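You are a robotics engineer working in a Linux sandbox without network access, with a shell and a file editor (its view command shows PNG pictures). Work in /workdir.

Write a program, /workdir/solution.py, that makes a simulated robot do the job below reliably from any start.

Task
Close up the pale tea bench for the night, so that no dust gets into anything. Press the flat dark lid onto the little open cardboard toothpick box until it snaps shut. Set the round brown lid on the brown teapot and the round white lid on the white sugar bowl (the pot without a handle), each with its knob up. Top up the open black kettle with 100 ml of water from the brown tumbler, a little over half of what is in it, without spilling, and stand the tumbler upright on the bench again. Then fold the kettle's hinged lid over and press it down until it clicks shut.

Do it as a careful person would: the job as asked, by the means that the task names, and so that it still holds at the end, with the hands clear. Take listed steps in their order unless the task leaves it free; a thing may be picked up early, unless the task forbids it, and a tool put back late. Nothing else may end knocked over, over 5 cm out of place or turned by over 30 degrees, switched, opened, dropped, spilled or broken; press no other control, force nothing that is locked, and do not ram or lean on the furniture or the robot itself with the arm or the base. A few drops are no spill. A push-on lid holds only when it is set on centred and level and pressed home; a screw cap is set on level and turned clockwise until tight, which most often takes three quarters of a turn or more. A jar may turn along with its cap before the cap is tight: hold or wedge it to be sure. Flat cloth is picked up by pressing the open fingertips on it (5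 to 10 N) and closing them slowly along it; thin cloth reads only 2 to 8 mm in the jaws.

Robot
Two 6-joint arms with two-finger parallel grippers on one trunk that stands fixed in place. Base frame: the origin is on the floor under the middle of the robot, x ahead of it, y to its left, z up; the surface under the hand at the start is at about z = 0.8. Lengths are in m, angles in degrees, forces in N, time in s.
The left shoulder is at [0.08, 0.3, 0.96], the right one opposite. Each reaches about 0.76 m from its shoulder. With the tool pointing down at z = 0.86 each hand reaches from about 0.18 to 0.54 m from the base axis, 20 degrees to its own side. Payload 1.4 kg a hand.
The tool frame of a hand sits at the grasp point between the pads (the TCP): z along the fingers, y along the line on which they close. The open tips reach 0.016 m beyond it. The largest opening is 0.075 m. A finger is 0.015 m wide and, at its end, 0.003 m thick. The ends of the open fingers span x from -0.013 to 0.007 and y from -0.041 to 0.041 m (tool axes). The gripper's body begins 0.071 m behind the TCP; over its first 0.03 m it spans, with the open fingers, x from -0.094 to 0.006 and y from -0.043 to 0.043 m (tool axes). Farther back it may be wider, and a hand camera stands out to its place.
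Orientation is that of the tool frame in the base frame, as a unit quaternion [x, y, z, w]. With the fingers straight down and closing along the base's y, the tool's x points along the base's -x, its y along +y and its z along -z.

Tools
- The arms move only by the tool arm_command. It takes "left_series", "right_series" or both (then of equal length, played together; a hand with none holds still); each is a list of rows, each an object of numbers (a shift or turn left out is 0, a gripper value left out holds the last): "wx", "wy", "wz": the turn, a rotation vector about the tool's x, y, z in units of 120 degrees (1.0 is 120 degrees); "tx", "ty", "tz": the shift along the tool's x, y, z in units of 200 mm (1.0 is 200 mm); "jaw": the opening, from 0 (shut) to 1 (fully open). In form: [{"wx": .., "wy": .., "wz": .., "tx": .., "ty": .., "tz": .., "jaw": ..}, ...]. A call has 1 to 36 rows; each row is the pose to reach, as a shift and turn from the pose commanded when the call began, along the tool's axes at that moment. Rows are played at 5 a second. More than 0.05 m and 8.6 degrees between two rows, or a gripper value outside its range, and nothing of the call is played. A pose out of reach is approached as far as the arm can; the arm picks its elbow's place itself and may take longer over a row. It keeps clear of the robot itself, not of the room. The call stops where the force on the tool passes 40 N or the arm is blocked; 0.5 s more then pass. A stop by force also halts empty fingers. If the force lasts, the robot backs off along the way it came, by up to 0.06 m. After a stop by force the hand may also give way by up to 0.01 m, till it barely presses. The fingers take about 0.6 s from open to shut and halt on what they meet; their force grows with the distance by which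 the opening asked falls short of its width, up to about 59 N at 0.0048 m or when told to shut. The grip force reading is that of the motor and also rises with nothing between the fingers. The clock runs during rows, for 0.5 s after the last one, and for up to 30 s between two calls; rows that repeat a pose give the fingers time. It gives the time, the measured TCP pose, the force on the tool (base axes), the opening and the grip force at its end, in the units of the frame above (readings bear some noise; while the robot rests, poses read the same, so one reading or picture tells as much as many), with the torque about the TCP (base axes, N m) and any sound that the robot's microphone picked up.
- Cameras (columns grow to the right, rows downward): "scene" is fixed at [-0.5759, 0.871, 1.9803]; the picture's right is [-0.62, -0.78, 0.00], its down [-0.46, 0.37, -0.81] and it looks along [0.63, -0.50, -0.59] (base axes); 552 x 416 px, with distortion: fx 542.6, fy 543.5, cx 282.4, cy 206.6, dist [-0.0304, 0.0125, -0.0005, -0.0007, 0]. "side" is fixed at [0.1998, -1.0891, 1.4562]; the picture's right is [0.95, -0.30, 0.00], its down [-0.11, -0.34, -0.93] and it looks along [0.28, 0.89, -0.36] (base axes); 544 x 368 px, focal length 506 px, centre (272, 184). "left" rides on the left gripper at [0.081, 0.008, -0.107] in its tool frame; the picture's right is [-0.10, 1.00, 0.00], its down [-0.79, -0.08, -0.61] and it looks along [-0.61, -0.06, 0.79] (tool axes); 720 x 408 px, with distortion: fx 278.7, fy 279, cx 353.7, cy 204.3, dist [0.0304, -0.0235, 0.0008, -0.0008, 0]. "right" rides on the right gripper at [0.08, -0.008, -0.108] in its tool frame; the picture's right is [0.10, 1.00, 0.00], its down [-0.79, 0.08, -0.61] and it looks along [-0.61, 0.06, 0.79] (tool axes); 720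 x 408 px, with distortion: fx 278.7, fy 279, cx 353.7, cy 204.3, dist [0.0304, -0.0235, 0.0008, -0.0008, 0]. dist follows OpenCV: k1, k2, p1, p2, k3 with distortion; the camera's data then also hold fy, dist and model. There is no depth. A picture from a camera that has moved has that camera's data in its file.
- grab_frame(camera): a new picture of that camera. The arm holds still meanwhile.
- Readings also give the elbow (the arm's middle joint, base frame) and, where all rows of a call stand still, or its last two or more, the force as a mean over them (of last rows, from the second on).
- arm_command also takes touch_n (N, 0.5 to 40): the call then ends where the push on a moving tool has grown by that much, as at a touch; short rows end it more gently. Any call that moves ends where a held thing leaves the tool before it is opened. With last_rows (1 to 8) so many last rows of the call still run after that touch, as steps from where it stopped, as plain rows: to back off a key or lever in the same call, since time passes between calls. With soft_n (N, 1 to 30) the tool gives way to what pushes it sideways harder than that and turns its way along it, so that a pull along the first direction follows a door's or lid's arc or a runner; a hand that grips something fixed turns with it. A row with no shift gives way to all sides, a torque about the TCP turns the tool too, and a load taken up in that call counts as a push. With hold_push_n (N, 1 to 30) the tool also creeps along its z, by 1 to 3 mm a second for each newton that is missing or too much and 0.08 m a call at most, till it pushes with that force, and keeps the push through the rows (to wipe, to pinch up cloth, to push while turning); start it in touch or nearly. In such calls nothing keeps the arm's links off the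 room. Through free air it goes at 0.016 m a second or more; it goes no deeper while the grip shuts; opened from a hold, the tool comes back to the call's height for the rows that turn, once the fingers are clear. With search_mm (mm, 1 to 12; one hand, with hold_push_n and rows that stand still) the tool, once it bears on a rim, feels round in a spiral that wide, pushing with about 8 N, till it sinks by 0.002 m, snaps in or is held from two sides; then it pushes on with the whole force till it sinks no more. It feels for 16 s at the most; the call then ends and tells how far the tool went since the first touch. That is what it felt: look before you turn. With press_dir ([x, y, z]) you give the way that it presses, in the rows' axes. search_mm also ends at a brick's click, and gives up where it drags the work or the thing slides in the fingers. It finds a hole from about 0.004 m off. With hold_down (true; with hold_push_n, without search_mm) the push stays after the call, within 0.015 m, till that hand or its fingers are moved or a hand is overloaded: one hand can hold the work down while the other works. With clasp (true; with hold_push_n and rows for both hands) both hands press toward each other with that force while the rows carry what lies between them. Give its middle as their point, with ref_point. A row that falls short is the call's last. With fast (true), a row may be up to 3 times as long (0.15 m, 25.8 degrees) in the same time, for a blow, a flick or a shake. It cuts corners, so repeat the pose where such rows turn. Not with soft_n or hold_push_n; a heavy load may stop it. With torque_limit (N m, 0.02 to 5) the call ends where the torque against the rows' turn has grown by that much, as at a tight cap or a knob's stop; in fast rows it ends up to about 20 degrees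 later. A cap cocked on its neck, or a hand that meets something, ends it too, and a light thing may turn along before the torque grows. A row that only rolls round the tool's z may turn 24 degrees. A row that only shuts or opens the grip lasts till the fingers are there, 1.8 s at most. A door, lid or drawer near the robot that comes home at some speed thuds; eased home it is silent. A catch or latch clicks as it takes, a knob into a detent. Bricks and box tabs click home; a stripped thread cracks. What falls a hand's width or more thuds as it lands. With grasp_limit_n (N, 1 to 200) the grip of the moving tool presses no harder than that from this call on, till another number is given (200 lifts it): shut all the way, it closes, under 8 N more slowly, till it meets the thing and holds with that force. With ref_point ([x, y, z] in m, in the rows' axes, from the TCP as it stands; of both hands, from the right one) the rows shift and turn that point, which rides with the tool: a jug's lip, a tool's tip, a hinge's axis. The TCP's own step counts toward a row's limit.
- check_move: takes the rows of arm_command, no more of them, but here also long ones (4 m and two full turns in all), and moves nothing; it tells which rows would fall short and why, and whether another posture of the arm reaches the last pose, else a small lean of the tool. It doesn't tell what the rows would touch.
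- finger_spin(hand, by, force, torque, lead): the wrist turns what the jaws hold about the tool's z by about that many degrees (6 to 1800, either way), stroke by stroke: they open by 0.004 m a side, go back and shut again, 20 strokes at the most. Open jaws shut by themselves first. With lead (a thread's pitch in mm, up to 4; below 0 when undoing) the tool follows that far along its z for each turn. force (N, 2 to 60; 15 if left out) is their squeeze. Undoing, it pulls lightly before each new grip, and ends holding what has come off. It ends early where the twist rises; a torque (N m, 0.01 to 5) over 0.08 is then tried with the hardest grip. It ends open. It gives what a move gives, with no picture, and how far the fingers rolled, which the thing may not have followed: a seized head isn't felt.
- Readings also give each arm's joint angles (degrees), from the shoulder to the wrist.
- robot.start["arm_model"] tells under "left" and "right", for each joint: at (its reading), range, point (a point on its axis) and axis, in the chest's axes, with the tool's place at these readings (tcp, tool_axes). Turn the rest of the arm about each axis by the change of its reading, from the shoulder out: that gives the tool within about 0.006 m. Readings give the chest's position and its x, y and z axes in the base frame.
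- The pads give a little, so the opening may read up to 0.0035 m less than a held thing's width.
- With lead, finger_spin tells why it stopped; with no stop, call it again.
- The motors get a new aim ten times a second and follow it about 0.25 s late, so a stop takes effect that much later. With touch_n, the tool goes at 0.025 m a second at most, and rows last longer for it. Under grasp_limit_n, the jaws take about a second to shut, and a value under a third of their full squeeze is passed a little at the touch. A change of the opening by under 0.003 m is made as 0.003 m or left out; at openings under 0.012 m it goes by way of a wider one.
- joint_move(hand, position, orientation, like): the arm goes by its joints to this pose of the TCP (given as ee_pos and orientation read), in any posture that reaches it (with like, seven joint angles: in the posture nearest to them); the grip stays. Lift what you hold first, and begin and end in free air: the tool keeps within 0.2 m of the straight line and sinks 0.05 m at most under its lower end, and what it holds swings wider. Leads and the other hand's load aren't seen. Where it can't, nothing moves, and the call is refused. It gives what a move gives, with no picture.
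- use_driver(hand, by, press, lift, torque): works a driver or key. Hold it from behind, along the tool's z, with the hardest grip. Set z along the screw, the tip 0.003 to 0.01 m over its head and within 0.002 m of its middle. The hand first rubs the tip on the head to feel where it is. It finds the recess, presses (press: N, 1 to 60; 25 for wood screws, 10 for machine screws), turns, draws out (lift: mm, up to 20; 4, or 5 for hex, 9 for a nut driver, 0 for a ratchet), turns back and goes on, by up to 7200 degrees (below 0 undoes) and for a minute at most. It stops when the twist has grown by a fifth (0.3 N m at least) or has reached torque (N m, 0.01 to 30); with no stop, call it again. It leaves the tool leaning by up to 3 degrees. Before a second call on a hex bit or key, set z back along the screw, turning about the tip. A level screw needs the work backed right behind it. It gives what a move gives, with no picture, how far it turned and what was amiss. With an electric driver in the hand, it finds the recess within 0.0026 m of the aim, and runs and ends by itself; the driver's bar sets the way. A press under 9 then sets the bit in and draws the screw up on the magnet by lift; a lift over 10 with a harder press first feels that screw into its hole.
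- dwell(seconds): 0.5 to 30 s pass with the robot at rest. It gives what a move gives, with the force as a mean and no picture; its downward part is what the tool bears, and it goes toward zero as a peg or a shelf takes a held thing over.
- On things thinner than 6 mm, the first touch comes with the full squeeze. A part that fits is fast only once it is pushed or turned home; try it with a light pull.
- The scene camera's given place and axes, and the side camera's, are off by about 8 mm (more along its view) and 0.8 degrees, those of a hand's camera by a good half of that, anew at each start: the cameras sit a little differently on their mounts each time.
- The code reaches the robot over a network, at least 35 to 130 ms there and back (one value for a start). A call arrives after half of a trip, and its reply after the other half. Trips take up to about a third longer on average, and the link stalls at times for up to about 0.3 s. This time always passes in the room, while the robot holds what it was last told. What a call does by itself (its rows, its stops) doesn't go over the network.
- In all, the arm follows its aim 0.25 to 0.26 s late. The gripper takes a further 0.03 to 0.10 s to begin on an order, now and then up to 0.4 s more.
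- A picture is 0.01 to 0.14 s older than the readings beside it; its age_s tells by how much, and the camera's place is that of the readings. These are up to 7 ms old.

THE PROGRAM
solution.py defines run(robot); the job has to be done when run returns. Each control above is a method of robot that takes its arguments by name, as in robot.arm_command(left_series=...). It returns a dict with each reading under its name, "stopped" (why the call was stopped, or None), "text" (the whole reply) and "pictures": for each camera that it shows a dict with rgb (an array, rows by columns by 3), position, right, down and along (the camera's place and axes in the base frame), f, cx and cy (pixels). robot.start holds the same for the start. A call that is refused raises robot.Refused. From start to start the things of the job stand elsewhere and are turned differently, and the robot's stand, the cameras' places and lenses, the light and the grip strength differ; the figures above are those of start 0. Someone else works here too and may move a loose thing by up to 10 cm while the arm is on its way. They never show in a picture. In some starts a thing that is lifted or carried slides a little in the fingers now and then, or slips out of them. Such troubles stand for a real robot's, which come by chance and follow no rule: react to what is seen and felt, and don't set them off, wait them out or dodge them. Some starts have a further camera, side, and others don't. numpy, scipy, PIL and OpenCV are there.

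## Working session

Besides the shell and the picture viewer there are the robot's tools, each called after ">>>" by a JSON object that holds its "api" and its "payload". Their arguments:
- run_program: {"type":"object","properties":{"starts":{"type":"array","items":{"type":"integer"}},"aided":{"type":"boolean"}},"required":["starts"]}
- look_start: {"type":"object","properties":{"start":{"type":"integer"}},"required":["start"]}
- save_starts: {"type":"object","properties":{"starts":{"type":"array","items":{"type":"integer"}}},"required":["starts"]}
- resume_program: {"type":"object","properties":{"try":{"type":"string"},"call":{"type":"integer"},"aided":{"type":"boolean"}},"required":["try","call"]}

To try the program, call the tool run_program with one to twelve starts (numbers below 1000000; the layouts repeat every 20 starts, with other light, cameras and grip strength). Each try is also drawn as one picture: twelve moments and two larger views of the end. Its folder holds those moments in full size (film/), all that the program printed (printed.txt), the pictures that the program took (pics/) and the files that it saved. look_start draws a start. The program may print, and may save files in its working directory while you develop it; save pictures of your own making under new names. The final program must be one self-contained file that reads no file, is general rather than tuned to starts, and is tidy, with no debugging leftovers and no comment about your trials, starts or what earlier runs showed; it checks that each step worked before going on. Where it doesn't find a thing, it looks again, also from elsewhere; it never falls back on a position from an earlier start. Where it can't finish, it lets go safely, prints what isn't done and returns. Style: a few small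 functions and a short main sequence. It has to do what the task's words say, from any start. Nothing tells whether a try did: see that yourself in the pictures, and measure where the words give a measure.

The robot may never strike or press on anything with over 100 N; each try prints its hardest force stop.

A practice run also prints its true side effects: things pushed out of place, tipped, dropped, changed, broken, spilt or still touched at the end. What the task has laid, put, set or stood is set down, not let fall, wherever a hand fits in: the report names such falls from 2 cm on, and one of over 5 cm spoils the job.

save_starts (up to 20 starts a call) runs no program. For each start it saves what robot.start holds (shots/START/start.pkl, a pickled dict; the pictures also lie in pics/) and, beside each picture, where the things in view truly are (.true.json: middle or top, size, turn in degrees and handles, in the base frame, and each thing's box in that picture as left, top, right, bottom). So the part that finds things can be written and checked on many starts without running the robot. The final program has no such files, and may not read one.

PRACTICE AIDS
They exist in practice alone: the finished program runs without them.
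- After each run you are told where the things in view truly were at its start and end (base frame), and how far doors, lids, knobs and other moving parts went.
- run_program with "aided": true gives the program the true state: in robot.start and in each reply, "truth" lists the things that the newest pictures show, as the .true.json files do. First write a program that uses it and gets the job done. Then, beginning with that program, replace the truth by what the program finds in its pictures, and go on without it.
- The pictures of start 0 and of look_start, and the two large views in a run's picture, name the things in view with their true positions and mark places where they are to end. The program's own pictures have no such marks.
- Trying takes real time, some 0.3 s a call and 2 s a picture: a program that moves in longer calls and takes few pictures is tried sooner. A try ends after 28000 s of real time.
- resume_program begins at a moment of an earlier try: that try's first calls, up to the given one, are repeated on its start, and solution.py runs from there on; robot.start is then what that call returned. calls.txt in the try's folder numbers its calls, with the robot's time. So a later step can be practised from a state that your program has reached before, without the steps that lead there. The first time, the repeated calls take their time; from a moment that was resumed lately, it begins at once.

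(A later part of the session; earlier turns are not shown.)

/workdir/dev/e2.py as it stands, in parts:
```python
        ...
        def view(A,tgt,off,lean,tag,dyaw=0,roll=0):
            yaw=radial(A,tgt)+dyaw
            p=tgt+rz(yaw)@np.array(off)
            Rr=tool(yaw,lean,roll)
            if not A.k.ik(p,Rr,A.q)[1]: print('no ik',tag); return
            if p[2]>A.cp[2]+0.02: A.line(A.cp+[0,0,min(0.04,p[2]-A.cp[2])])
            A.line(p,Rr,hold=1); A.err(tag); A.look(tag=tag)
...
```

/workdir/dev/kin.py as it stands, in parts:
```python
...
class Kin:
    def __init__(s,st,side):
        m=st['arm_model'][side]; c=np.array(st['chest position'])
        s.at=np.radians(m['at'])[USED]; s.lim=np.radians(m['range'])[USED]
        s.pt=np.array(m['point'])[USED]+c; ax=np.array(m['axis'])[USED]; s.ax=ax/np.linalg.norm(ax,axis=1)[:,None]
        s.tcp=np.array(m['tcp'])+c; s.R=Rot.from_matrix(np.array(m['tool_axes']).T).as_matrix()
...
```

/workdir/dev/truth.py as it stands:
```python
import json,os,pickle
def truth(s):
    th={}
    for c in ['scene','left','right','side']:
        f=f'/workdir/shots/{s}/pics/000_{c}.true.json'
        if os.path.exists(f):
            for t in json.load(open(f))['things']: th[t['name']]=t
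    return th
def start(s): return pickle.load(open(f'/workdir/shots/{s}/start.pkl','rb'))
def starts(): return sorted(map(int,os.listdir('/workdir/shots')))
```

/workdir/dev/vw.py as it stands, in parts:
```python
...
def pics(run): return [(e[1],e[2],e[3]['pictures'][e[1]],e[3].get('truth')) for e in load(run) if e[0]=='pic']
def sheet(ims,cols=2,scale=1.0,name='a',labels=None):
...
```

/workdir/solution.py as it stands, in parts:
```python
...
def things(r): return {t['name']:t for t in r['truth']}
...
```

View /workdir/start0/pics/000_scene.png

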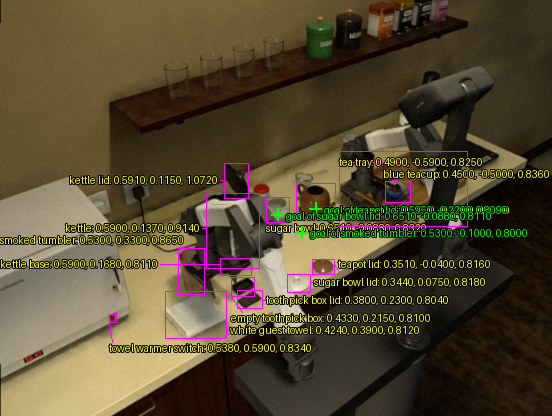

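```bash
cd /workdir/dev; python3 -c "
from vw import *
P=pics(2); print([(i,p[0],p[1]) for i,p in enumerate(P)])
P3=pics(3); print([(i,p[0],p[1]) for i,p in enumerate(P3)])
sheet([p[2]['rgb'] for p in P if p[0] in('left','right')][:16],4,0.5)
"; cat e2.py
```

```text
[(0, 'left', 'a'), (1, 'left', 'b'), (2, 'right', 'a'), (3, 'right', 'b'), (4, 'left', 'c'), (5, 'left', 'd'), (6, 'right', 'c'), (7, 'right', 'd'), (8, 'scene', '')]
[(0, 'left', 'toothpick box lid'), (1, 'left', 'toothpick box lid'), (2, 'left', 'toothpick box lid'), (3, 'left', 'toothpick box lid'), (4, 'left', 'toothpick box lid'), (5, 'left', 'empty toothpick box'), (6, 'left', 'empty toothpick box'), (7, 'left', 'empty toothpick box'), (8, 'left', 'empty toothpick box'), (9, 'left', 'empty toothpick box'), (10, 'left', 'tumbler'), (11, 'left', 'tumbler'), (12, 'left', 'tumbler'), (13, 'left', 'tumbler'), (14, 'left', 'tumbler'), (15, 'left', 'kettle'), (16, 'left', 'kettle'), (17, 'right', 'teapot lid'), (18, 'right', 'teapot lid'), (19, 'right', 'teapot lid'), (20, 'right', 'teapot lid'), (21, 'right', 'sugar bowl lid'), (22, 'right', 'sugar bowl lid'), (23, 'right', 'sugar bowl lid'), (24, 'right', 'sugar bowl'), (25, 'right', 'sugar bowl'), (26, 'right', 'sugar bowl'), (27, 'right', 'sugar bowl'), (28, 'right', 'brown teapot'), (29, 'right', 'brown teapot'), (30, 'right', 'brown teapot'), (31, 'right', 'brown teapot')]
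def run(robot):
    L=Arm(robot,'left'); R=Arm(robot,'right'); T=things(robot.start)
    c=lambda n:np.array(T[n]['centre'])
    try:
        def view(A,tgt,off,lean,tag,dyaw=0,roll=0):
            yaw=radial(A,tgt)+dyaw
            p=tgt+rz(yaw)@np.array(off)
            Rr=tool(yaw,lean,roll)
            if not A.k.ik(p,Rr,A.q)[1]: print('no ik',tag); return
            if p[2]>A.cp[2]+0.02: A.line(A.cp+[0,0,min(0.04,p[2]-A.cp[2])])
            A.line(p,Rr,hold=1); A.err(tag); A.look(tag=tag)
        L.line([0.33,0.3,0.98],tool(0,10)); R.line([0.33,-0.3,0.98],tool(0,10))
        for n in ('toothpick box lid','empty toothpick box'):
            t=c(n)
            view(L,t,[-0.0,0,0.07],0,n); view(L,t,[-0.03,0,0.05],0,n); view(L,t,[-0.02,0,0.06],0,n,roll=45); view(L,t,[-0.02,0,0.06],0,n,roll=-60)
            view(L,t,[-0.04,0,0.055],30,n)
        L.line(L.cp+[-0.03,0,0.1])
        t=c('smoked tumbler')
        view(L,t,[-0.12,0,0.10],45,'tumbler'); view(L,t,[-0.09,0,0.07],55,'tumbler'); view(L,t,[-0.08,0,0.14],45,'tumbler'); view(L,t,[-0.09,0,0.14],25,'tumbler')
        view(L,t,[-0.01,0,0.14],40,'tumbler')
        L.line([0.45,0.3,1.1],tool(0,50))
        t=c('kettle')
        view(L,t,[-0.15,0.05,0.22],50,'kettle');view(L,t,[-0.17,0.1,0.25],55,'kettle')
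        L.line([0.3,0.3,1.05],tool(0,25))
        for n in ('teapot lid','sugar bowl lid'):
            t=c(n)
            R.line(R.cp*[1,1,0]+[0,0,0.95])
            view(R,t,[-0.0,0,0.10],10,n); view(R,t,[-0.04,0,0.06],20,n); view(R,t,[-0.04,0,0.05],45,n); view(R,t,[-0.06,0,0.035],45,n)
        R.line(R.cp*[1,1,0]+[0,0,0.98])
        for n in ('sugar bowl','brown teapot'):
            t=c(n)
            view(R,t,[-0.14,0,0.14],30,n); view(R,t,[-0.08,0,0.13],40,n);  view(R,t,[-0.03,0,0.12],50,n); view(R,t,[-0.05,0,0.09],50,n)
            R.line(R.cp+[-0.08,0,0.05])
    finally: dump()
```

View /workdir/view/a.png

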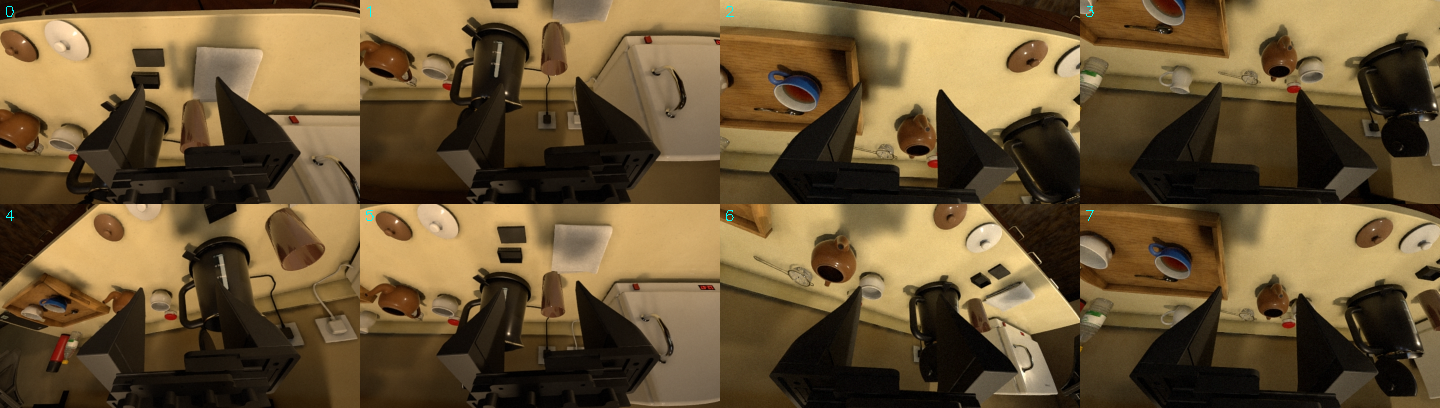

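```bash
cd /workdir/dev; python3 -c "
from vw import *
P3=pics(3)
g=lambda i:(255*(i/255.)**.6).astype(np.uint8)
sheet([g(P3[i][2]['rgb'][0:280,130:590]) for i in (1,6,7,11,13,16)],3,1.0)
"
```

```text
(no output)
```

View /workdir/view/a.png

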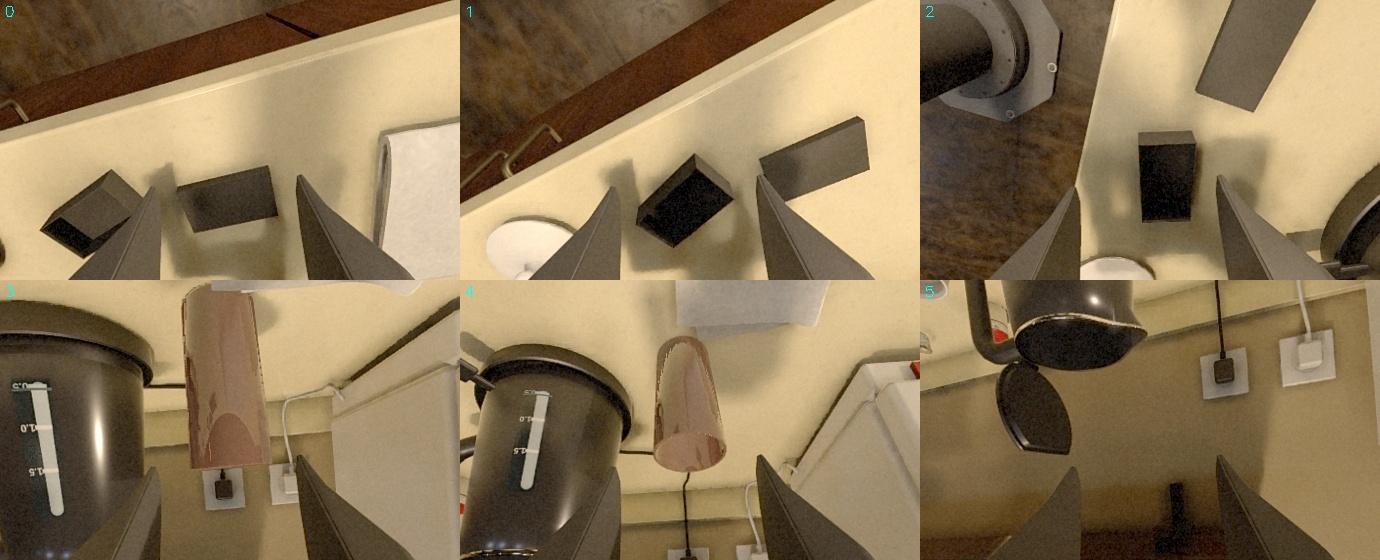

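```bash
mkdir -p /workdir/src; cd /workdir/src; cat > a_geo.py <<'EOF'
"""Close up the tea bench: shut the toothpick box, lid both pots, top up the kettle and shut it.

Things are found by fitting their outlines in the hand cameras' pictures. The same fits tell how
far each hand truly lies from its readings. Poses are 4 x 4 matrices in the base frame.
"""
import cv2
import numpy as np
from numpy.linalg import inv, norm
from scipy.spatial.transform import Rotation

BENCH = 0.8
JAW = 0.075
JOINTS = [0, 1, 3, 4, 5, 6]
X, Y, Z = np.eye(3)


class Trouble(Exception):
    """A step can't go on as planned."""


# ---------------------------------------------------------------- geometry

def frame(p=(0, 0, 0), axes=np.eye(3)):
    pose = np.eye(4)
    pose[:3, :3], pose[:3, 3] = axes, p
    return pose


def shift(x=0.0, y=0.0, z=0.0):
    return frame((x, y, z))


def spin(vector):
    return cv2.Rodrigues(np.array(vector, float))[0]


def turn(axis, degrees):
    return frame(axes=spin(axis * np.radians(degrees)))


def pointing(yaw, lean):
    """Tool axes with the fingers swung from straight down toward the heading yaw."""
    return turn(Z, yaw) @ turn(Y, 180 - lean)


def place(pose, points):
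    return np.asarray(points) @ pose[:3, :3].T + pose[:3, 3]


def nudge(pose, step):
    return frame(pose[:3, 3] + step[:3], spin(step[3:]) @ pose[:3, :3])


def gap(a, b):
    """The shift and the rotation vector that nudge pose a onto pose b."""
    return np.r_[b[:3, 3] - a[:3, 3], cv2.Rodrigues(b[:3, :3] @ a[:3, :3].T)[0].ravel()]


def tilt(pose):
    return np.degrees(np.arccos(np.clip(pose[2, 2], -1, 1)))


def spread(mm, degrees):
    return np.diag(np.r_[np.ones(3) * mm / 1000, np.ones(3) * np.radians(degrees)] ** 2)


def grid(*axes):
    return np.stack(np.meshgrid(*axes), -1).reshape(-1, len(axes))


# ---------------------------------------------------------------- shapes: convex parts, given in mm

def lathe(*profile):
    a = np.linspace(0, 2 * np.pi, 40, endpoint=False)
    return np.vstack([np.c_[r * np.cos(a), r * np.sin(a), z + 0 * a] for r, z in profile]) / 1000


def block(x, y, z):
    return grid(x, y, z) / 1000


def tube(*knots):
    ball = lathe(*[(np.cos(a), np.sin(a)) for a in np.linspace(-1.57, 1.57, 5)])[::5]
    balls = [np.array([x, 0, z]) / 1000 + r * ball for x, z, r in knots]
    return [np.vstack(pair) for pair in zip(balls, balls[1:])]


def fingers(width):
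    cuts = [[[front, inner, z], [front, outer, z], [back, inner / 2, z], [back, inner / 2 + 1, z]]
            for z, front, back, inner, outer in ((16, 5.9, -2.1, 0, 3.7), (-7.6, 5.9, -21.9, 0.2, 7.1),
                                                 (-37.4, 6.8, -45.1, 2.6, 18.3), (-56, 7.7, -66, 5, 25))]
    return [(np.array(a + b) / 1000 + Y * width / 2) * [1, side, 1]
            for side in (1, -1) for a, b in zip(cuts, cuts[1:])]


def palm(width):
    reach = width * 500 + 27
    return [block((9, -94), (-reach, reach), (-56, -68)), block((8, -94), (-50, 50), (-66, -95))]


def hand_balls(width):
    """Balls (x, y, z, radius) that fill the gripper, its camera and the wrist."""
    half = width * 500
    sides = [(1, half + 2, 11, 5), (-4, half + 2, 0, 8), (-12, half + 3, -16, 14), (-18, half + 5, -38, 19),
             (-15, 27, -76, 25), (-45, 27, -76, 27), (-73, 27, -80, 25)]
    middle = [(80, 0, -110, 28), (35, 0, -135, 20), (-43, 0, -125, 42), (-43, 0, -175, 42), (-108, 0, -175, 45)]
    return np.vstack([sides, np.array(sides) * [1, -1, 1, 1], middle]) / 1000


HINGE = shift(0.062, 0, 0.215)
FLAP = np.minimum(-lathe((55.5, -3), (55.5, 6), (33, 14)) * [1, 1, -1], [1, 1, 1])
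FLAP[:, 0] = np.maximum(FLAP[:, 0], -0.0443) - 0.059
SHAPES = {  # name: colour cue, degrees after which it looks the same (0: round), parts
    "kettle": ("dark", 360, [lathe((87.4, 0), (89.6, 15.3), (86.7, 22.9)), lathe((78.5, 22), (69.7, 115), (58.5, 211.5))]
               + tube((60, 195, 11.3), (105, 195.5, 11.3), (121, 176, 11.3), (127, 85, 11.3), (112, 59, 11.3), (71, 56, 11.3))
               + tube((-50, 178, 17), (-75, 208, 5.3))),
    "teapot": ("red", 360, [lathe((35.9, 0), (43.3, 13), (52.1, 30), (56, 46), (53.9, 62), (48.9, 78), (37.5, 90)),
                            lathe((34.7, 90), (34.7, 93.8))]
               + tube((-48.7, 34.4, 16.5), (-72.1, 42.9, 12.7), (-85.2, 68.1, 8.5), (-97.5, 83.6, 6.7))
               + tube((47, 76, 5.2), (73, 82, 5.2), (92, 70, 5.2), (92.5, 49, 5.2), (74, 31, 5.2), (52, 27, 5.2))),
    "tumbler": ("red", 0, [lathe((27.5, 0), (33, 130))]),
    "teapot lid": ("red", 0, [lathe((34.1, 6.4), (34.1, 7.9), (22, 14.4), (6, 19.4)), lathe((4.1, 19), (4.1, 25)),
                              lathe((4, 24.4), (7.9, 27.4), (7.9, 29.4), (4.5, 32.4))]),
    "sugar lid": ("white", 0, [lathe((38.7, 7.7), (38.7, 9.7), (24, 15.4), (8, 19.5)), lathe((5.3, 19), (5.3, 28)),
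                               lathe((6, 26.5), (9.3, 30), (9.3, 33), (6, 35.9))]),
    "sugar bowl": ("white", 0, [lathe((27.9, 0), (35.4, 11), (42.7, 24), (44.3, 34), (43, 42), (40, 51), (37.8, 58)),
                                lathe((38.9, 60.5), (38.9, 64), (37.4, 65.5))]),
    "box lid": ("dark", 180, [block((-31, 31), (-18.5, 18.5), (0, 8))]),
    "box": ("dark", 180, [block((-30, 30), (-17.5, 17.5), (0, 20))]),
}
EOF
cat > b_view.py <<'EOF'


# ---------------------------------------------------------------- pictures

class View:
    """An undistorted picture, its colour cues and the pose of its camera."""

    def __init__(self, picture):
        self.f, self.centre = picture["f"], np.array([picture["cx"], picture["cy"]])
        ideal = np.array([[self.f, 0, picture["cx"]], [0, self.f, picture["cy"]], [0, 0, 1]])
        lens = ideal.copy()
        lens[1, 1] = picture.get("fy", self.f)
        rows, columns = picture["rgb"].shape[:2]
        u, v = cv2.initUndistortRectifyMap(lens, np.array(picture.get("dist", [0] * 5), float), None, ideal,
                                           (columns, rows), cv2.CV_32FC1)
        self.rgb = cv2.remap(cv2.GaussianBlur(picture["rgb"].astype(np.float32), (0, 0), 0.6), u, v, cv2.INTER_LINEAR)
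        self.free = ((u > 3) & (u < columns - 4) & (v > 3) & (v < rows - 4)).astype(np.float32)
        axes = np.array([picture["right"], picture["down"], picture["along"]]).T
        self.pose = frame(picture["position"], Rotation.from_matrix(axes).as_matrix())
        self.grey = self.rgb[..., 1].copy()
        self.cues, self.dim = {"dark": -self.grey}, 0.08 * np.percentile(self.grey, 90)

    def bench_colour(self):
        spots = grid(np.linspace(0.35, 0.7, 40), np.linspace(-0.4, 0.45, 80), [BENCH])
        pixels = self.project(spots)
        colours = self.read(self.rgb, pixels[self.read(self.free, pixels) > 0.99]) + 1
        colours = colours[colours[:, 1] > np.percentile(colours[:, 1], 40)]
        unclipped = colours[:, 0] < max(250, np.percentile(colours[:, 0], 10) + 0.1)
        return np.median(colours[unclipped] / colours[unclipped, 1:2], 0)

    def set_cues(self, bench):
        """Cues that are nought on the bench, in light and shadow alike."""
        self.cues["red"] = (2.5 * (self.rgb[..., 0] / bench[0] - self.grey)).astype(np.float32)
        self.cues["white"] = (2.5 * (self.rgb[..., 2] / bench[2] - self.grey)).astype(np.float32)

    def local(self, points):
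        return (points - self.pose[:3, 3]) @ self.pose[:3, :3]

    def project(self, points):
        c = self.local(points)
        return np.where(c[..., 2:] > 0.01, self.f * c[..., :2] / np.maximum(c[..., 2:], 0.01) + self.centre, -999)

    def read(self, image, pixels):
        if not pixels.size:
            return np.zeros(pixels.shape[:-1] + image.shape[2:])
        table = pixels.reshape(len(pixels), -1, 2).astype(np.float32)
        return cv2.remap(image, table, None, cv2.INTER_LINEAR).reshape(pixels.shape[:-1] + image.shape[2:])

    def hull(self, points):
        points = points[self.local(points)[:, 2] > 0.01]
        pixels = self.project(points)
        corners = cv2.convexHull(pixels.astype(np.float32), returnPoints=False).ravel() if len(points) > 2 else []
        return points[corners], pixels[corners]

    def paint(self, parts, grow):
        mask = np.zeros(self.grey.shape, np.uint8)
        for _, pixels in map(self.hull, parts):
            if len(pixels):
                cv2.fillPoly(mask, [pixels.round().astype(np.int32)], 1)
        return cv2.dilate(mask, np.ones((2 * grow + 1,) * 2, np.uint8))

    def outline(self, parts, count=150):
        """Points on the silhouette of the parts, and its outward normals in the picture."""
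        hulls = [(points, pixels, np.roll(pixels, -1, 0) - pixels) for points, pixels in map(self.hull, parts) if len(points) > 2]
        if not hulls:
            return np.zeros((0, 3)), np.zeros((0, 2))
        pitch = max(2.0, np.ptp(np.vstack([h[1] for h in hulls]), axis=0).sum() * 2 / count)
        outward = [sides[:, ::-1] * [1, -1] / (norm(sides, axis=1)[:, None] + 1e-9) for _, _, sides in hulls]
        spots, normals = [], []
        for k, (points, pixels, sides) in enumerate(hulls):
            way = np.r_[0, np.cumsum(norm(sides, axis=1))]
            i, share = np.divmod(np.interp(np.arange(pitch / 2, way[-1], pitch), way, np.arange(len(way))), 1)
            i = i.astype(int) % len(points)
            j = (i + 1) % len(points)
            beside = pixels[i] + sides[i] * share[:, None] + 1.5 * outward[k][i]
            keep = np.ones(len(i), bool)
            for other in set(range(len(hulls))) - {k}:
                keep &= ((hulls[other][1] * outward[other]).sum(1) - beside @ outward[other].T).min(1) < 0
            depth = self.local(points)[:, 2]
            share = share * depth[i] / (share * depth[i] + (1 - share) * depth[j])
            spots.append((points[i] + (points[j] - points[i]) * share[:, None])[keep])
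            normals.append(outward[k][i][keep])
        return np.vstack(spots), np.vstack(normals)

    def contrast(self, pixels, normals, cue, width):
        """How well each of several placings of an outline parts the cue from its surroundings, up to 1."""
        inner, outer = pixels - width * normals, pixels + width * normals
        step = self.read(self.cues[cue], inner) - self.read(self.cues[cue], outer)
        light = self.read(self.grey, inner) + self.read(self.grey, outer) + 2 * self.dim
        free = self.read(self.free, pixels)
        return (np.clip(step / light / 0.3, -0.5, 1) * free).sum(-1) / np.maximum(free.sum(-1), 0.7 * len(normals))

    def edges(self, pixels, normals, cue, reach):
        """The offset along each normal to the clearest edge within reach, and its strength."""
        offsets = np.arange(-reach - 1.5, reach + 1.6, 0.5)
        lines = pixels[:, None] + normals[:, None] * offsets[:, None]
        along = (normals[:, ::-1] * [1, -1])[:, None]
        values = sum(self.read(self.cues[cue], lines + k * along) for k in (-1, 0, 1)) / 3
        grey = self.read(self.grey, lines)
        steps = values[:, :-4] - values[:, 4:]
        left, middle, right, offsets = steps[:, :-2], steps[:, 1:-1], steps[:, 2:], offsets[3:-3]
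        strength = middle / ((grey[:, 1:-5] + grey[:, 5:-1]) / 2 + self.dim) * ((middle >= left) & (middle > right))
        best = np.arange(len(pixels)), (strength * (1 - 0.4 * (offsets / reach) ** 2)).argmax(1)
        peak = 0.25 * (left - right)[best] / np.minimum((left - 2 * middle + right)[best], -1e-6)
        return offsets[best[1]] + np.clip(peak, -0.5, 0.5), strength[best]

    def slopes(self, points, normals, pivot):
        """Pixels that each outline point moves outward for a nudge about the pivot."""
        c = self.local(points)
        push = np.c_[normals, -(normals * c[:, :2]).sum(1) / c[:, 2]] * self.f / c[:, 2:] @ self.pose[:3, :3].T
        return np.c_[push, np.cross(points - pivot, push)]


class Fit:
    """The pose near a guess at which the parts' outline lies on the picture's edges."""

    def __init__(self, view, parts, cue, guess, prior, start=np.zeros(6), reaches=(6, 5, 4, 3, 2, 2)):
        self.step, self.cov, self.pose, self.quality, self.shown, self.count = start, prior, guess, 0.0, 0.0, 0
        for reach in reaches:
            pose = nudge(guess, self.step)
            points, normals = view.outline([place(pose, part) for part in parts])
            free = view.read(view.free, view.project(points)) > 0.99
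            if free.sum() < 12:
                self.quality = 0.0
                return
            points, normals = points[free], normals[free]
            offsets, strength = view.edges(view.project(points), normals, cue, reach)
            slopes, found = view.slopes(points, normals, pose[:3, 3]), strength > 0.12
            wanted, miss = offsets + slopes @ self.step, offsets
            for _ in range(4):
                weighed = slopes.T * found / (1 + (miss / (0.3 * reach)) ** 2) / 1.5 ** 2
                self.cov = inv(inv(prior) + weighed @ slopes)
                self.step = self.cov @ weighed @ wanted
                miss = wanted - slopes @ self.step
            self.quality = np.mean(found / (1 + (miss / 1.2) ** 4))
            self.shown, self.count = free.mean(), free.sum()
        self.pose = nudge(guess, self.step)
        self.strain = np.sqrt(self.step @ inv(prior) @ self.step)


def camera_mount(view, tool, width):
    """Where the camera truly sits in the tool frame, from the outline of the fingertips."""
    view.pose = inv(tool) @ view.pose
    parts = fingers(width)
    view.free = view.free * (1 - view.paint(palm(width) + [part for part in parts if part[:, 2].max() < -0.03], 0))
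    points, normals = view.outline(parts)
    steps = grid(*[np.linspace(-0.012, 0.012, 17)] * 2, [-0.005, 0, 0.005]) @ view.pose[:3, :3].T
    best = steps[view.contrast(view.project(points + steps[:, None]), normals, "dark", 3).argmax()]
    prior = spread(4, 0.3)
    centred = [part - view.pose[:3, 3] for part in parts]
    fit = Fit(view, centred, "dark", frame(view.pose[:3, 3]), prior, np.r_[best, 0, 0, 0], (8, 6, 4, 3, 2, 2))
    return frame(view.pose[:3, 3]) @ inv(fit.pose) @ view.pose
EOF
ls /workdir/runs/003_start6/pics | head; cat /workdir/runs/003_start6/calls.txt | head -5; cat /workdir/runs/003_start6/pics/$(ls /workdir/runs/003_start6/pics | grep json | tail -1); df -h /workdir | tail -1
```

```text
000_left.json
000_left.png
000_right.json
000_right.png
000_scene.json
000_scene.png
000_side.json
000_side.png
004_left.json
004_left.png
1 1.4 s arm_command
2 2.8 s arm_command
3 5.0 s arm_command
4 5.0 s grab_frame
5 6.2 s arm_command
{"position": [0.4694, -0.2882, 0.9395], "right": [-0.1071, 0.9914, -0.0751], "down": [0.0539, 0.0813, 0.9952], "along": [0.9928, 0.1024, -0.0621], "f": 278.7, "cx": 353.7, "cy": 204.3, "fy": 279.0, "dist": [0.0304, -0.0235, 0.0008, -0.0008, 0], "model": "radial", "age_s": 0.034}/dev/vda        252G  1.6G   80G   2% /
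```

```bash
cd /workdir/src; cat > c_scene.py <<'EOF'


# ---------------------------------------------------------------- what is known of the bench

class Thing:
    def __init__(self, scene, name, slot):
        self.scene, self.name, self.slot = scene, name, slot
        self.cue, self.period, self.parts = SHAPES[name]
        self.extras = []
        self.found = self.stands = False

    @property
    def pose(self):
        x, y, yaw = self.scene.state[self.slot]
        return frame((x, y, BENCH), spin(Z * yaw))

    def solids(self):
        pose = self.pose
        return [place(pose, part) for part in self.parts + self.extras]

    def placings(self, view, spots, yaws, width):
        """The most promising (x, y, yaw) among these spots and turns."""
        spots = spots[view.read(view.free, view.project(spots + Z * self.parts[0][:, 2].mean())) > 0]
        cells = np.unique(np.round(spots / 0.08), axis=0, return_inverse=True)[1].ravel()
        ranked = []
        for cell in set(cells):
            group = spots[cells == cell]
            middle, tries = group.mean(0), []
            pixels = max(2, width * view.f / view.local(middle)[2])
            for yaw in yaws:
                points, normals = view.outline([place(frame(middle, spin(Z * yaw)), part) for part in self.parts], 30)
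                if len(points):
                    scores = view.contrast(view.project(points + (group - middle)[:, None]), normals, self.cue, pixels)
                    tries.append((scores.max(), *group[scores.argmax(), :2], yaw))
            ranked += sorted(tries)[-1:]
        return [np.array(entry[1:]) for entry in sorted(ranked, reverse=True)[:6] if entry[0] > 0.2]


class Scene:
    """A Kalman filter over the errors of both arms' readings and the places of the things."""

    def __init__(self):
        self.state = np.zeros(30 + 3 * len(SHAPES))
        self.cov = np.diag(np.r_[np.tile(np.r_[np.radians([1, 1.5, 1.5, 3, 3, 3]) ** 2, [0.003 ** 2] * 3, np.diag(PLAY)], 2),
                                 np.ones(3 * len(SHAPES))])
        self.things = {name: Thing(self, name, np.arange(3) + 30 + 3 * i) for i, name in enumerate(SHAPES)}
        self.things["kettle"].extras = [place(HINGE @ turn(Y, 82), FLAP), block((25, 68), (-108, -55), (25, 52))]
        self.arms = []

    def standing(self, but=()):
        return [thing for thing in self.things.values() if thing.stands and thing not in but]

    def fade(self, slot, kept, variance):
        """Forgets part of what is known of these states."""
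        self.cov[slot] *= kept
        self.cov[:, slot] *= kept
        self.cov[slot, slot] += (1 - kept ** 2) * variance

    def link(self, arm, thing, position):
        """How the pose of a thing, as the arm's camera sees it, depends on the state."""
        lever = np.eye(6)
        lever[:3, 3:] = np.cross(np.eye(3), position - arm.pose[:3, 3]).T
        matrix = np.zeros((6, len(self.state)))
        matrix[:, thing.slot] = np.eye(6)[:, [0, 1, 5]]
        matrix[:, arm.slot] = -lever @ arm.drift(arm.q)
        return matrix

    def learn(self, link, fit):
        prior = link @ self.cov @ link.T + SEAT
        gain = self.cov @ link.T @ inv(prior)
        self.state += gain @ fit.step
        self.cov -= gain @ (prior - fit.cov) @ gain.T

    def aim(self, view, arm, thing):
        view.pose = arm.pose @ arm.mount
        hidden = [part for other in self.standing([thing]) for part in other.solids()]
        hidden += [place(thing.pose, part) for part in thing.extras if thing.stands]
        hidden += [place(other.pose, part) for other in self.arms if other is not arm
                   for part in fingers(other.width) + palm(other.width)]
        view.free = view.clear * (1 - view.paint(hidden, 3))

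    def track(self, view, arm, thing):
        """Looks for a thing where it should be."""
        self.aim(view, arm, thing)
        link = self.link(arm, thing, thing.pose[:3, 3])
        prior = link @ self.cov @ link.T + SEAT
        steps = np.linspace(-3, 3, 13) * np.sqrt(prior[0, 0] + prior[1, 1])
        here = self.state[thing.slot]
        for guess in thing.placings(view, grid(here[0] + steps, here[1] + steps, [BENCH]), here[2:], 0.003)[:1]:
            fit = Fit(view, thing.parts, thing.cue, thing.pose, prior, np.r_[guess[:2] - here[:2], 0, 0, 0, 0])
            if fit.good():
                self.learn(link, fit)
                return fit
        return None

    def search(self, view, arm, thing, radius):
        """Looks for a thing within radius of where it was, or all over the bench."""
        self.aim(view, arm, thing)
        pitch = np.ptp(thing.parts[0][:, 1]) / 7
        spots = grid(np.arange(0.2, 0.8, pitch), np.arange(-0.5, 0.5, pitch), [BENCH])
        spots = spots[norm(spots - thing.pose[:3, 3], axis=1) < radius]
        yaws = np.radians(np.arange(0, thing.period or 1, 20))
        loose = np.array([0.03, 0.03, 0.3 if thing.period else 1e-3]) ** 2
        tries = []
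        for guess in thing.placings(view, spots, yaws, pitch * 0.8):
            pose = frame((*guess[:2], BENCH), spin(Z * guess[2]))
            link = self.link(arm, thing, pose[:3, 3])
            prior = link[:, arm.slot] @ self.cov[np.ix_(arm.slot, arm.slot)] @ link[:, arm.slot].T + SEAT
            prior[[0, 1, 5], [0, 1, 5]] += loose
            fit = Fit(view, thing.parts, thing.cue, pose, prior, reaches=(10, 8, 6, 5, 4, 3, 2, 2))
            if fit.good():
                tries.append((fit.quality, guess, link, fit))
        if not tries:
            return None
        _, guess, link, fit = max(tries, key=lambda entry: entry[0])
        self.state[thing.slot] = guess
        self.fade(thing.slot, 0, loose)
        self.learn(link, fit)
        thing.found = thing.stands = True
        return fit

    def posts(self, but):
        """Upright cylinders (x, y, radius, top) round all that stands on the bench."""
        posts = [(0, 0, 0, 0)]
        for part in [part for thing in self.standing(but) for part in thing.solids()]:
            (x, y), radius = cv2.minEnclosingCircle(part[:, :2].astype(np.float32) * 1000)
            posts.append((x / 1000, y / 1000, radius / 1000, part[:, 2].max()))
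        return np.array(posts)
EOF
cat > d_arm.py <<'EOF'


# ---------------------------------------------------------------- the arms

class Arm:
    """One arm. Its poses are true ones: the readings, put right by what the scene has learnt."""

    def __init__(self, robot, scene, side):
        self.robot, self.scene, self.side = robot, scene, side
        self.slot = np.arange(15) + 15 * len(scene.arms)
        scene.arms.append(self)
        model, chest = robot.start["arm_model"][side], robot.start["chest position"]
        self.zero, self.limits = np.radians(model["at"])[JOINTS], np.radians(model["range"])[JOINTS]
        self.pivots, self.axes = np.array(model["point"])[JOINTS] + chest, np.array(model["axis"])[JOINTS]
        self.axes /= norm(self.axes, axis=1)[:, None]
        self.tool = frame(np.add(model["tcp"], chest), Rotation.from_matrix(np.array(model["tool_axes"]).T).as_matrix())
        self.zero_slopes = self.chain(self.zero)[1] * np.c_[[1, 1, 1, 0, 0, 0]]
        self.q, self.load, self.bench_colour = self.zero, [], None
        self.read(robot.start)
        self.mount = camera_mount(View(robot.start["pictures"][side]), self.reading, self.width)

    def chain(self, q):
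        """The tool's pose as read at these joint angles, its Jacobian and the joints' places."""
        link, pivots, axes = np.eye(4), [], []
        for pivot, axis, angle in zip(self.pivots, self.axes, q - self.zero):
            pivots.append(link[:3, :3] @ pivot + link[:3, 3])
            axes.append(link[:3, :3] @ axis)
            swing = spin(axis * angle)
            link = link @ frame(pivot - swing @ pivot, swing)
        pose = link @ self.tool
        return pose, np.c_[np.cross(axes, pose[:3, 3] - pivots), axes].T, np.array(pivots)

    def drift(self, q):
        """How the tool's error follows from joint offsets, a fixed shift and the play at this posture."""
        return np.c_[self.chain(q)[1] - self.zero_slopes, np.eye(6)[:, :3], np.eye(6)]

    def true(self, q):
        return nudge(self.chain(q)[0], self.drift(q) @ self.scene.state[self.slot])

    @property
    def pose(self):
        return self.true(self.q)

    def solve(self, goal, q=None, model=None):
        """Joint angles that bring the tool to the goal, or None."""
        q, weights = self.q if q is None else q, np.array([1, 1, 1, 0.3, 0.3, 0.3])
        for _ in range(30):
            miss = gap((model or self.true)(q), goal) * weights
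            if norm(miss) < 3e-5:
                return q
            slopes = self.chain(q)[1] * weights[:, None]
            step = np.linalg.solve(slopes.T @ slopes + 1e-4 * np.eye(6), slopes.T @ miss)
            q = np.clip(q + step / max(1, np.abs(step).max() / 0.5), *(self.limits + [0.03, -0.03]).T)
        return None

    def heading(self, point):
        return np.degrees(np.arctan2(*(point[:2] - self.pivots[0, :2])[::-1]))

    def read(self, reply):
        value = lambda name: np.array(reply[f"{self.side}_{name}"], float)
        self.reading = frame(value("ee_pos"), Rotation.from_quat(value("orientation")).as_matrix())
        self.width, self.force = float(value("grip_width")), value("ft_force")
        q = np.radians(value("joint angles"))[JOINTS]
        finer = self.solve(self.reading, q, lambda q: self.chain(q)[0])
        kept = np.exp(-norm(q - self.q) / 0.8)
        self.scene.state[self.slot[9:]] *= kept
        self.scene.fade(self.slot[9:], kept, np.diag(PLAY))
        self.q = q if finer is None else finer
        return reply

    def play(self, path, jaw=None, **options):
        """Sends joint postures as rows, counted from where the tool is read to be."""
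        for first in range(0, len(path), 36):
            rows = []
            for q in path[first:first + 36]:
                step = gap(np.eye(4), inv(self.reading) @ self.chain(q)[0]) / np.repeat([0.2, np.radians(120)], 3)
                rows.append(dict(zip(("tx", "ty", "tz", "wx", "wy", "wz"), map(float, step))))
                if jaw is not None:
                    rows[-1]["jaw"] = float(np.clip(jaw / JAW, 0, 1))
            reply = self.read(self.robot.arm_command(**{self.side + "_series": rows}, **options))
            if reply["stopped"]:
                break
        return reply

    def timed(self, postures, pace):
        """Rows along a chain of postures that start and end gently; pace 1 is 0.15 m a second at most."""
        fine = np.vstack([np.linspace(a, b, 8, endpoint=False) for a, b in zip(postures, postures[1:])] + [postures[-1]])
        poses = [self.chain(q)[0] for q in fine]
        steps = [gap(a, b) for a, b in zip(poses, poses[1:])]
        way = np.cumsum([0] + [max(norm(s[:3]) / 0.03, norm(s[3:]) / 0.11, 1e-6) for s in steps])
        share = np.linspace(0, 1, int(1.5 * way[-1] / pace) + 2)[1:]
        return np.array([np.interp(share ** 2 * (3 - 2 * share) * way[-1], way, joint) for joint in fine.T]).T

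    def follow(self, poses, pace=1.0, **options):
        postures = [self.q]
        for pose in poses:
            postures.append(self.solve(pose, postures[-1]))
            if postures[-1] is None:
                raise Trouble(f"a pose is out of the {self.side} arm's reach")
        return self.play(self.timed(postures, pace), **options)

    def line(self, goal, pace=1.0, **options):
        start = self.pose
        step = gap(start, goal)
        shares = np.linspace(0, 1, int(norm(step * [1, 1, 1, 0.2, 0.2, 0.2]) / 0.015) + 2)[1:]
        return self.follow([nudge(start, step * share) for share in shares], pace, **options)

    def settle(self, goal, mm, height_mm=None, degrees=0.8, tries=10):
        """Works the soft joints onto the goal; tells whether they got there."""
        for left in range(tries, -1, -1):
            miss = gap(self.pose, goal)
            if norm(miss[:2]) < mm / 1000 and abs(miss[2]) < (height_mm or mm) / 1000 and norm(miss[3:]) < np.radians(degrees):
                return True
            if left:
                self.line(goal)
        return False

    def set_jaws(self, width, **options):
        return self.play([self.q] * 4, jaw=width, **options)

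    def balls(self, q, width):
        pose, pivots = self.true(q), self.chain(q)[2]
        hand = np.vstack([hand_balls(width)] + self.load)
        links = np.vstack([np.linspace(pivots[2], pivots[3], 5), (pivots[1] + pivots[2]) / 2])
        return np.r_[place(pose, hand[:, :3]), links], np.r_[hand[:, 3], [0.045] * len(links)]

    def clearance(self, postures, but=(), width=None, floor=BENCH):
        """The least room that the arm and its load leave to the bench, the things and the other arm."""
        posts, least = self.scene.posts(but), 1.0
        other = next(arm for arm in self.scene.arms if arm is not self)
        other_centres, other_radii = other.balls(other.q, other.width)
        for q in postures:
            centres, radii = self.balls(q, self.width if width is None else width)
            aside = norm(centres[:, None, :2] - posts[:, :2], axis=2) - posts[:, 2]
            above = centres[:, 2:] - posts[:, 3]
            room = np.where((aside > 0) & (above > 0), np.hypot(aside, above), np.maximum(aside, above)).min(1)
            apart = (norm(centres[:, None] - other_centres, axis=2) - other_radii).min(1)
            least = min(least, (np.minimum.reduce([room, apart, centres[:, 2] - floor]) - radii).min())
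        return least

    def go(self, goal, pace=1.0):
        """Goes to the goal by the shortest way that keeps clear of all that is known."""
        end = self.solve(goal)
        if end is None:
            raise Trouble(f"a pose is out of the {self.side} arm's reach")
        ways = [[self.q, end]]
        for up, back in ((0.04, 0), (0.08, 0.03), (0.04, 0.08), (0.12, 0.08), (0.08, 0.15), (0.16, 0.15), (0.1, 0.25)):
            stops = []
            for q in (self.q, (self.q + end) / 2, end):
                pose = self.true(q)
                heading = turn(Z, self.heading(pose[:3, 3]))
                stops.append(self.solve(nudge(pose, np.r_[place(heading, (-back, 0, up)), 0, 0, 0]), q))
            ways += [[self.q, *via, end] for via in (stops[1:2], stops[::2]) if all(q is not None for q in via)]
        wanted = min(0.035, self.clearance([self.q, end]) - 0.002)
        rooms = []
        for way in ways:
            rooms.append(self.clearance(self.timed(way, 1.0)))
            if rooms[-1] >= wanted:
                break
        if max(rooms) < min(wanted, 0.008):
            raise Trouble(f"the {self.side} arm finds no clear way")
        if self.play(self.timed(ways[int(np.argmax(rooms))], pace))["stopped"]:
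            raise Trouble(f"the {self.side} arm was stopped on its way")

    def picture(self):
        view = View(self.robot.grab_frame(camera=self.side)["pictures"][self.side])
        view.pose = self.mount
        view.free = view.clear = view.free * (1 - view.paint(fingers(self.width) + palm(self.width), 4))
        view.pose = self.pose @ self.mount
        if self.bench_colour is None:
            self.bench_colour = view.bench_colour()
        view.set_cues(self.bench_colour)
        return view

    def around(self, heading, radius, height, lean):
        """A pose at this heading and distance from the arm's foot."""
        return shift(*self.pivots[0, :2], height) @ turn(Z, heading) @ shift(radius) @ pointing(0, lean)

    def park(self):
        self.go(self.around(0, 0.2, BENCH + 0.22, 15))
EOF
python3 - <<'EOF'
import re
p='/workdir/src/a_geo.py'; s=open(p).read()
s=s.replace('''def grid(*axes):''','''PLAY = spread(1.5, 0.4)  # what joint offsets don't explain of a hand's error
SEAT = spread(0.3, 0.3)  # how far a standing thing may differ from its model


def grid(*axes):''')
s=s.replace('''FLAP = np.minimum(-lathe((55.5, -3), (55.5, 6), (33, 14)) * [1, 1, -1], [1, 1, 1])
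FLAP[:, 0] = np.maximum(FLAP[:, 0], -0.0443) - 0.059''','''FLAP = np.maximum(lathe((55.5, -3), (55.5, 6), (33, 14)), [-0.0443, -1, -1]) - X * 0.059''')
open(p,'w').write(s)
p='/workdir/src/b_view.py'; s=open(p).read()
s=s.replace('''        self.strain = np.sqrt(self.step @ inv(prior) @ self.step)
''','''        self.strain = np.sqrt(self.step @ inv(prior) @ self.step)

    def good(self):
        return self.quality > 0.75 and self.shown > 0.55 and self.strain < 5
''')
open(p,'w').write(s)
EOF
cat > /workdir/src/tap.py <<'EOF'


# ---- DEV
import pickle, time
LOG=[]; TRUTH={}
NAMES={'kettle':'kettle base','teapot':'brown teapot','tumbler':'smoked tumbler','teapot lid':'teapot lid','sugar lid':'sugar bowl lid','sugar bowl':'sugar bowl','box lid':'toothpick box lid','box':'empty toothpick box'}
np.set_printoptions(precision=1,suppress=True,linewidth=160)
class Tap:
    def __init__(s,robot):
        s.r=robot; s.start=robot.start; s.Refused=robot.Refused; s.n=0; s.note(robot.start)
        LOG.append(('start',{},robot.start))
    def note(s,r):
        for t in r.get('truth',[]) or []: TRUTH[t['name']]=t
    def __getattr__(s,name):
        f=getattr(s.r,name)
        def call(**kw):
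            r=f(**kw); s.n+=1; s.note(r); s.last=r
            q=dict(r)
            if q.get('pictures'): q['pictures']={c:{**p,'rgb':cv2.imencode('.png',p['rgb'])[1]} for c,p in q['pictures'].items()}
            LOG.append((name,kw,q)); return r
        return call
def mark(*a): LOG.append(('mark',{},a))
def dump(): pickle.dump(LOG,open('log.pkl','wb'))
EOF
cat > /workdir/src/x1.py <<'EOF'
def run(robot):
    robot=Tap(robot)
    try:
        scene=Scene(); arms=[Arm(robot,scene,s) for s in('left','right')]
        for a in arms:
            a.line(shift(-0.02,0,0.04)@a.pose); a.line(a.around(0,0.2,BENCH+0.22,15))
        for a,sg in zip(arms,(-1,1)):
            for h,r,z,l in((5,0.22,.22,15),(40,0.24,.24,20),(25,0.27,.32,25),(55,0.27,.2,10)):
                a.go(a.around(sg*h,r,BENCH+z,l)); mark('look',a.side); a.picture()
            a.park()
    finally: dump()
EOF
cat > /workdir/src/mk.sh <<'EOF'
#!/bin/bash
cd /workdir/src; cat a_geo.py b_view.py c_scene.py d_arm.py $(ls e_*.py 2>/dev/null) > lib.py; cat lib.py "$@" > /workdir/solution.py; python3 -m py_compile /workdir/solution.py
EOF
chmod +x mk.sh; ./mk.sh tap.py x1.py; cat > t0.py <<'EOF'
import sys; sys.path.insert(0,'/workdir/dev')
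from lib import *
import truth,time
np.set_printoptions(precision=2,suppress=True)
class R: pass
for s in truth.starts():
    r=R(); r.start=truth.start(s); sc=Scene(); t=time.time()
    out=[]
    for side in('left','right'):
        a=Arm(r,sc,side); v=View(r.start['pictures'][side]); out.append(gap(inv(a.reading)@v.pose,a.mount)*np.r_[[1000]*3,[57.3]*3])
    print(s,*out,round(time.time()-t,2))
print(pointing(0,0).round(2), pointing(0,30).round(2))
for h,r,z,l in((0,.2,.22,15),(5,0.22,.22,15),(40,0.24,.24,20),(25,0.27,.32,25),(55,0.27,.2,10)): print(np.degrees(a.solve(a.around(h,r,BENCH+z,l))))
EOF
python3 t0.py
```

```text
0 [-4.76 -3.08 -4.15  0.05 -0.1   0.02] [-4.45 -3.54  5.55  0.07  0.01  0.02] 0.08
2 [ 0.56  1.28  4.69  0.11  0.01 -0.09] [ 2.83 -6.17 -1.73 -0.07  0.04  0.09] 0.06
3 [-3.21  1.35  4.99  0.09 -0.04 -0.1 ] [ 4.26 -2.85 -0.36  0.03 -0.01  0.01] 0.06
4 [-0.79  2.65 -1.68  0.11  0.03 -0.1 ] [-4.26 -2.29 -4.13  0.15 -0.05 -0.08] 0.06
5 [ 3.61 -5.39 -2.19 -0.23  0.07  0.22] [ 0.69 -2.49 -4.22  0.01 -0.07  0.01] 0.05
6 [ 7.72 -0.24 -1.54  0.    0.04  0.03] [ 8.8  -2.9  -1.14 -0.07  0.05  0.07] 0.05
7 [-1.83 -1.19  0.82 -0.1  -0.01  0.08] [ 3.96  1.04 -7.9  -0.15 -0.01  0.02] 0.05
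8 [-2.57 -2.64  9.32 -0.04  0.08  0.04] [ 7.94  3.94 -5.1   0.08  0.   -0.12] 0.05
9 [ 5.61  2.18  1.01  0.   -0.01 -0.03] [-3.88  0.53  8.8  -0.03  0.06 -0.  ] 0.05
10 [-2.77 -2.45  3.94  0.14 -0.03 -0.04] [-2.29 -3.45 -3.61  0.05 -0.1   0.01] 0.05
11 [-3.19  3.42 -0.69  0.06 -0.   -0.06] [ 3.37  0.43  0.57 -0.11  0.03  0.05] 0.05
12 [ 3.55  3.5  -0.78  0.07 -0.02 -0.07] [-4.14 11.48 -8.75 -0.03 -0.07 -0.19] 0.05
13 [-1.14 -2.97  1.35  0.09 -0.02 -0.02] [-10.1   -3.15   2.8    0.03  -0.12   0.03] 0.05
14 [-4.34 -5.55  2.73 -0.18  0.02  0.19] [ 7.64 -4.26 -0.25 -0.07  0.07  0.08] 0.05
15 [ 3.66 -0.25  0.05  0.13 -0.01 -0.06] [-0.3  -0.97  4.87  0.   -0.01 -0.01] 0.05
16 [ 2.23  4.71 -3.41 -0.03  0.01 -0.02] [-3.69  0.91  5.82  0.09 -0.08 -0.07] 0.05
17 [-3.31  2.07  1.73 -0.1  -0.05  0.02] [ 3.09  0.65  4.09 -0.04  0.05 -0.  ] 0.05
18 [ 2.78  0.21  1.41  0.05 -0.01 -0.02] [-0.41 -1.99 -5.41 -0.15  0.    0.08] 0.06
19 [-2.51  2.53  6.16 -0.11 -0.05 -0.  ] [ 1.53 -0.87 -1.13 -0.06 -0.    0.03] 0.05
[[-1.  0.  0.  0.]
 [ 0.  1.  0.  0.]
 [-0.  0. -1.  0.]
 [ 0.  0.  0.  1.]] [[-0.87  0.    0.5   0.  ]
 [ 0.    1.    0.    0.  ]
 [-0.5   0.   -0.87  0.  ]
 [ 0.    0.    0.    1.  ]]
[  0.   -19.03 110.41  73.61  90.     0.01]
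[  5.   -14.76 107.47  72.29  90.     0.01]
[ 40.   -14.15 102.98  71.17  90.     0.01]
[25.   -5.56 77.3  83.26 90.    0.01]
[55.    0.04 99.07 70.88 90.    0.01]
```

```bash
cd /workdir/src; ls -la; tail -15 /workdir/solution.py
```

```text
total 96
drwxr-xr-x  2 agent agent  4096 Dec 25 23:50 .
drwxr-xr-x 10 agent agent  4096 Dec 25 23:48 ..
-rw-r--r--  1 agent agent  5323 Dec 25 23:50 a_geo.py
-rw-r--r--  1 agent agent  8910 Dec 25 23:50 b_view.py
-rw-r--r--  1 agent agent  6188 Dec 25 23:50 c_scene.py
-rw-r--r--  1 agent agent  9382 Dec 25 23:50 d_arm.py
-rw-r--r--  1 agent agent 29803 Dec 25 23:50 lib.py
-rwxr-xr-x  1 agent agent   190 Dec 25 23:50 mk.sh
-rw-r--r--  1 agent agent   651 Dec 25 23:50 t0.py
-rw-r--r--  1 agent agent  1027 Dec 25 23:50 tap.py
-rw-r--r--  1 agent agent   486 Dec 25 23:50 x1.py
            LOG.append((name,kw,q)); return r
        return call
def mark(*a): LOG.append(('mark',{},a))
def dump(): pickle.dump(LOG,open('log.pkl','wb'))
def run(robot):
    robot=Tap(robot)
    try:
        scene=Scene(); arms=[Arm(robot,scene,s) for s in('left','right')]
        for a in arms:
            a.line(shift(-0.02,0,0.04)@a.pose); a.line(a.around(0,0.2,BENCH+0.22,15))
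        for a,sg in zip(arms,(-1,1)):
            for h,r,z,l in((5,0.22,.22,15),(40,0.24,.24,20),(25,0.27,.32,25),(55,0.27,.2,10)):
                a.go(a.around(sg*h,r,BENCH+z,l)); mark('look',a.side); a.picture()
            a.park()
    finally: dump()
```

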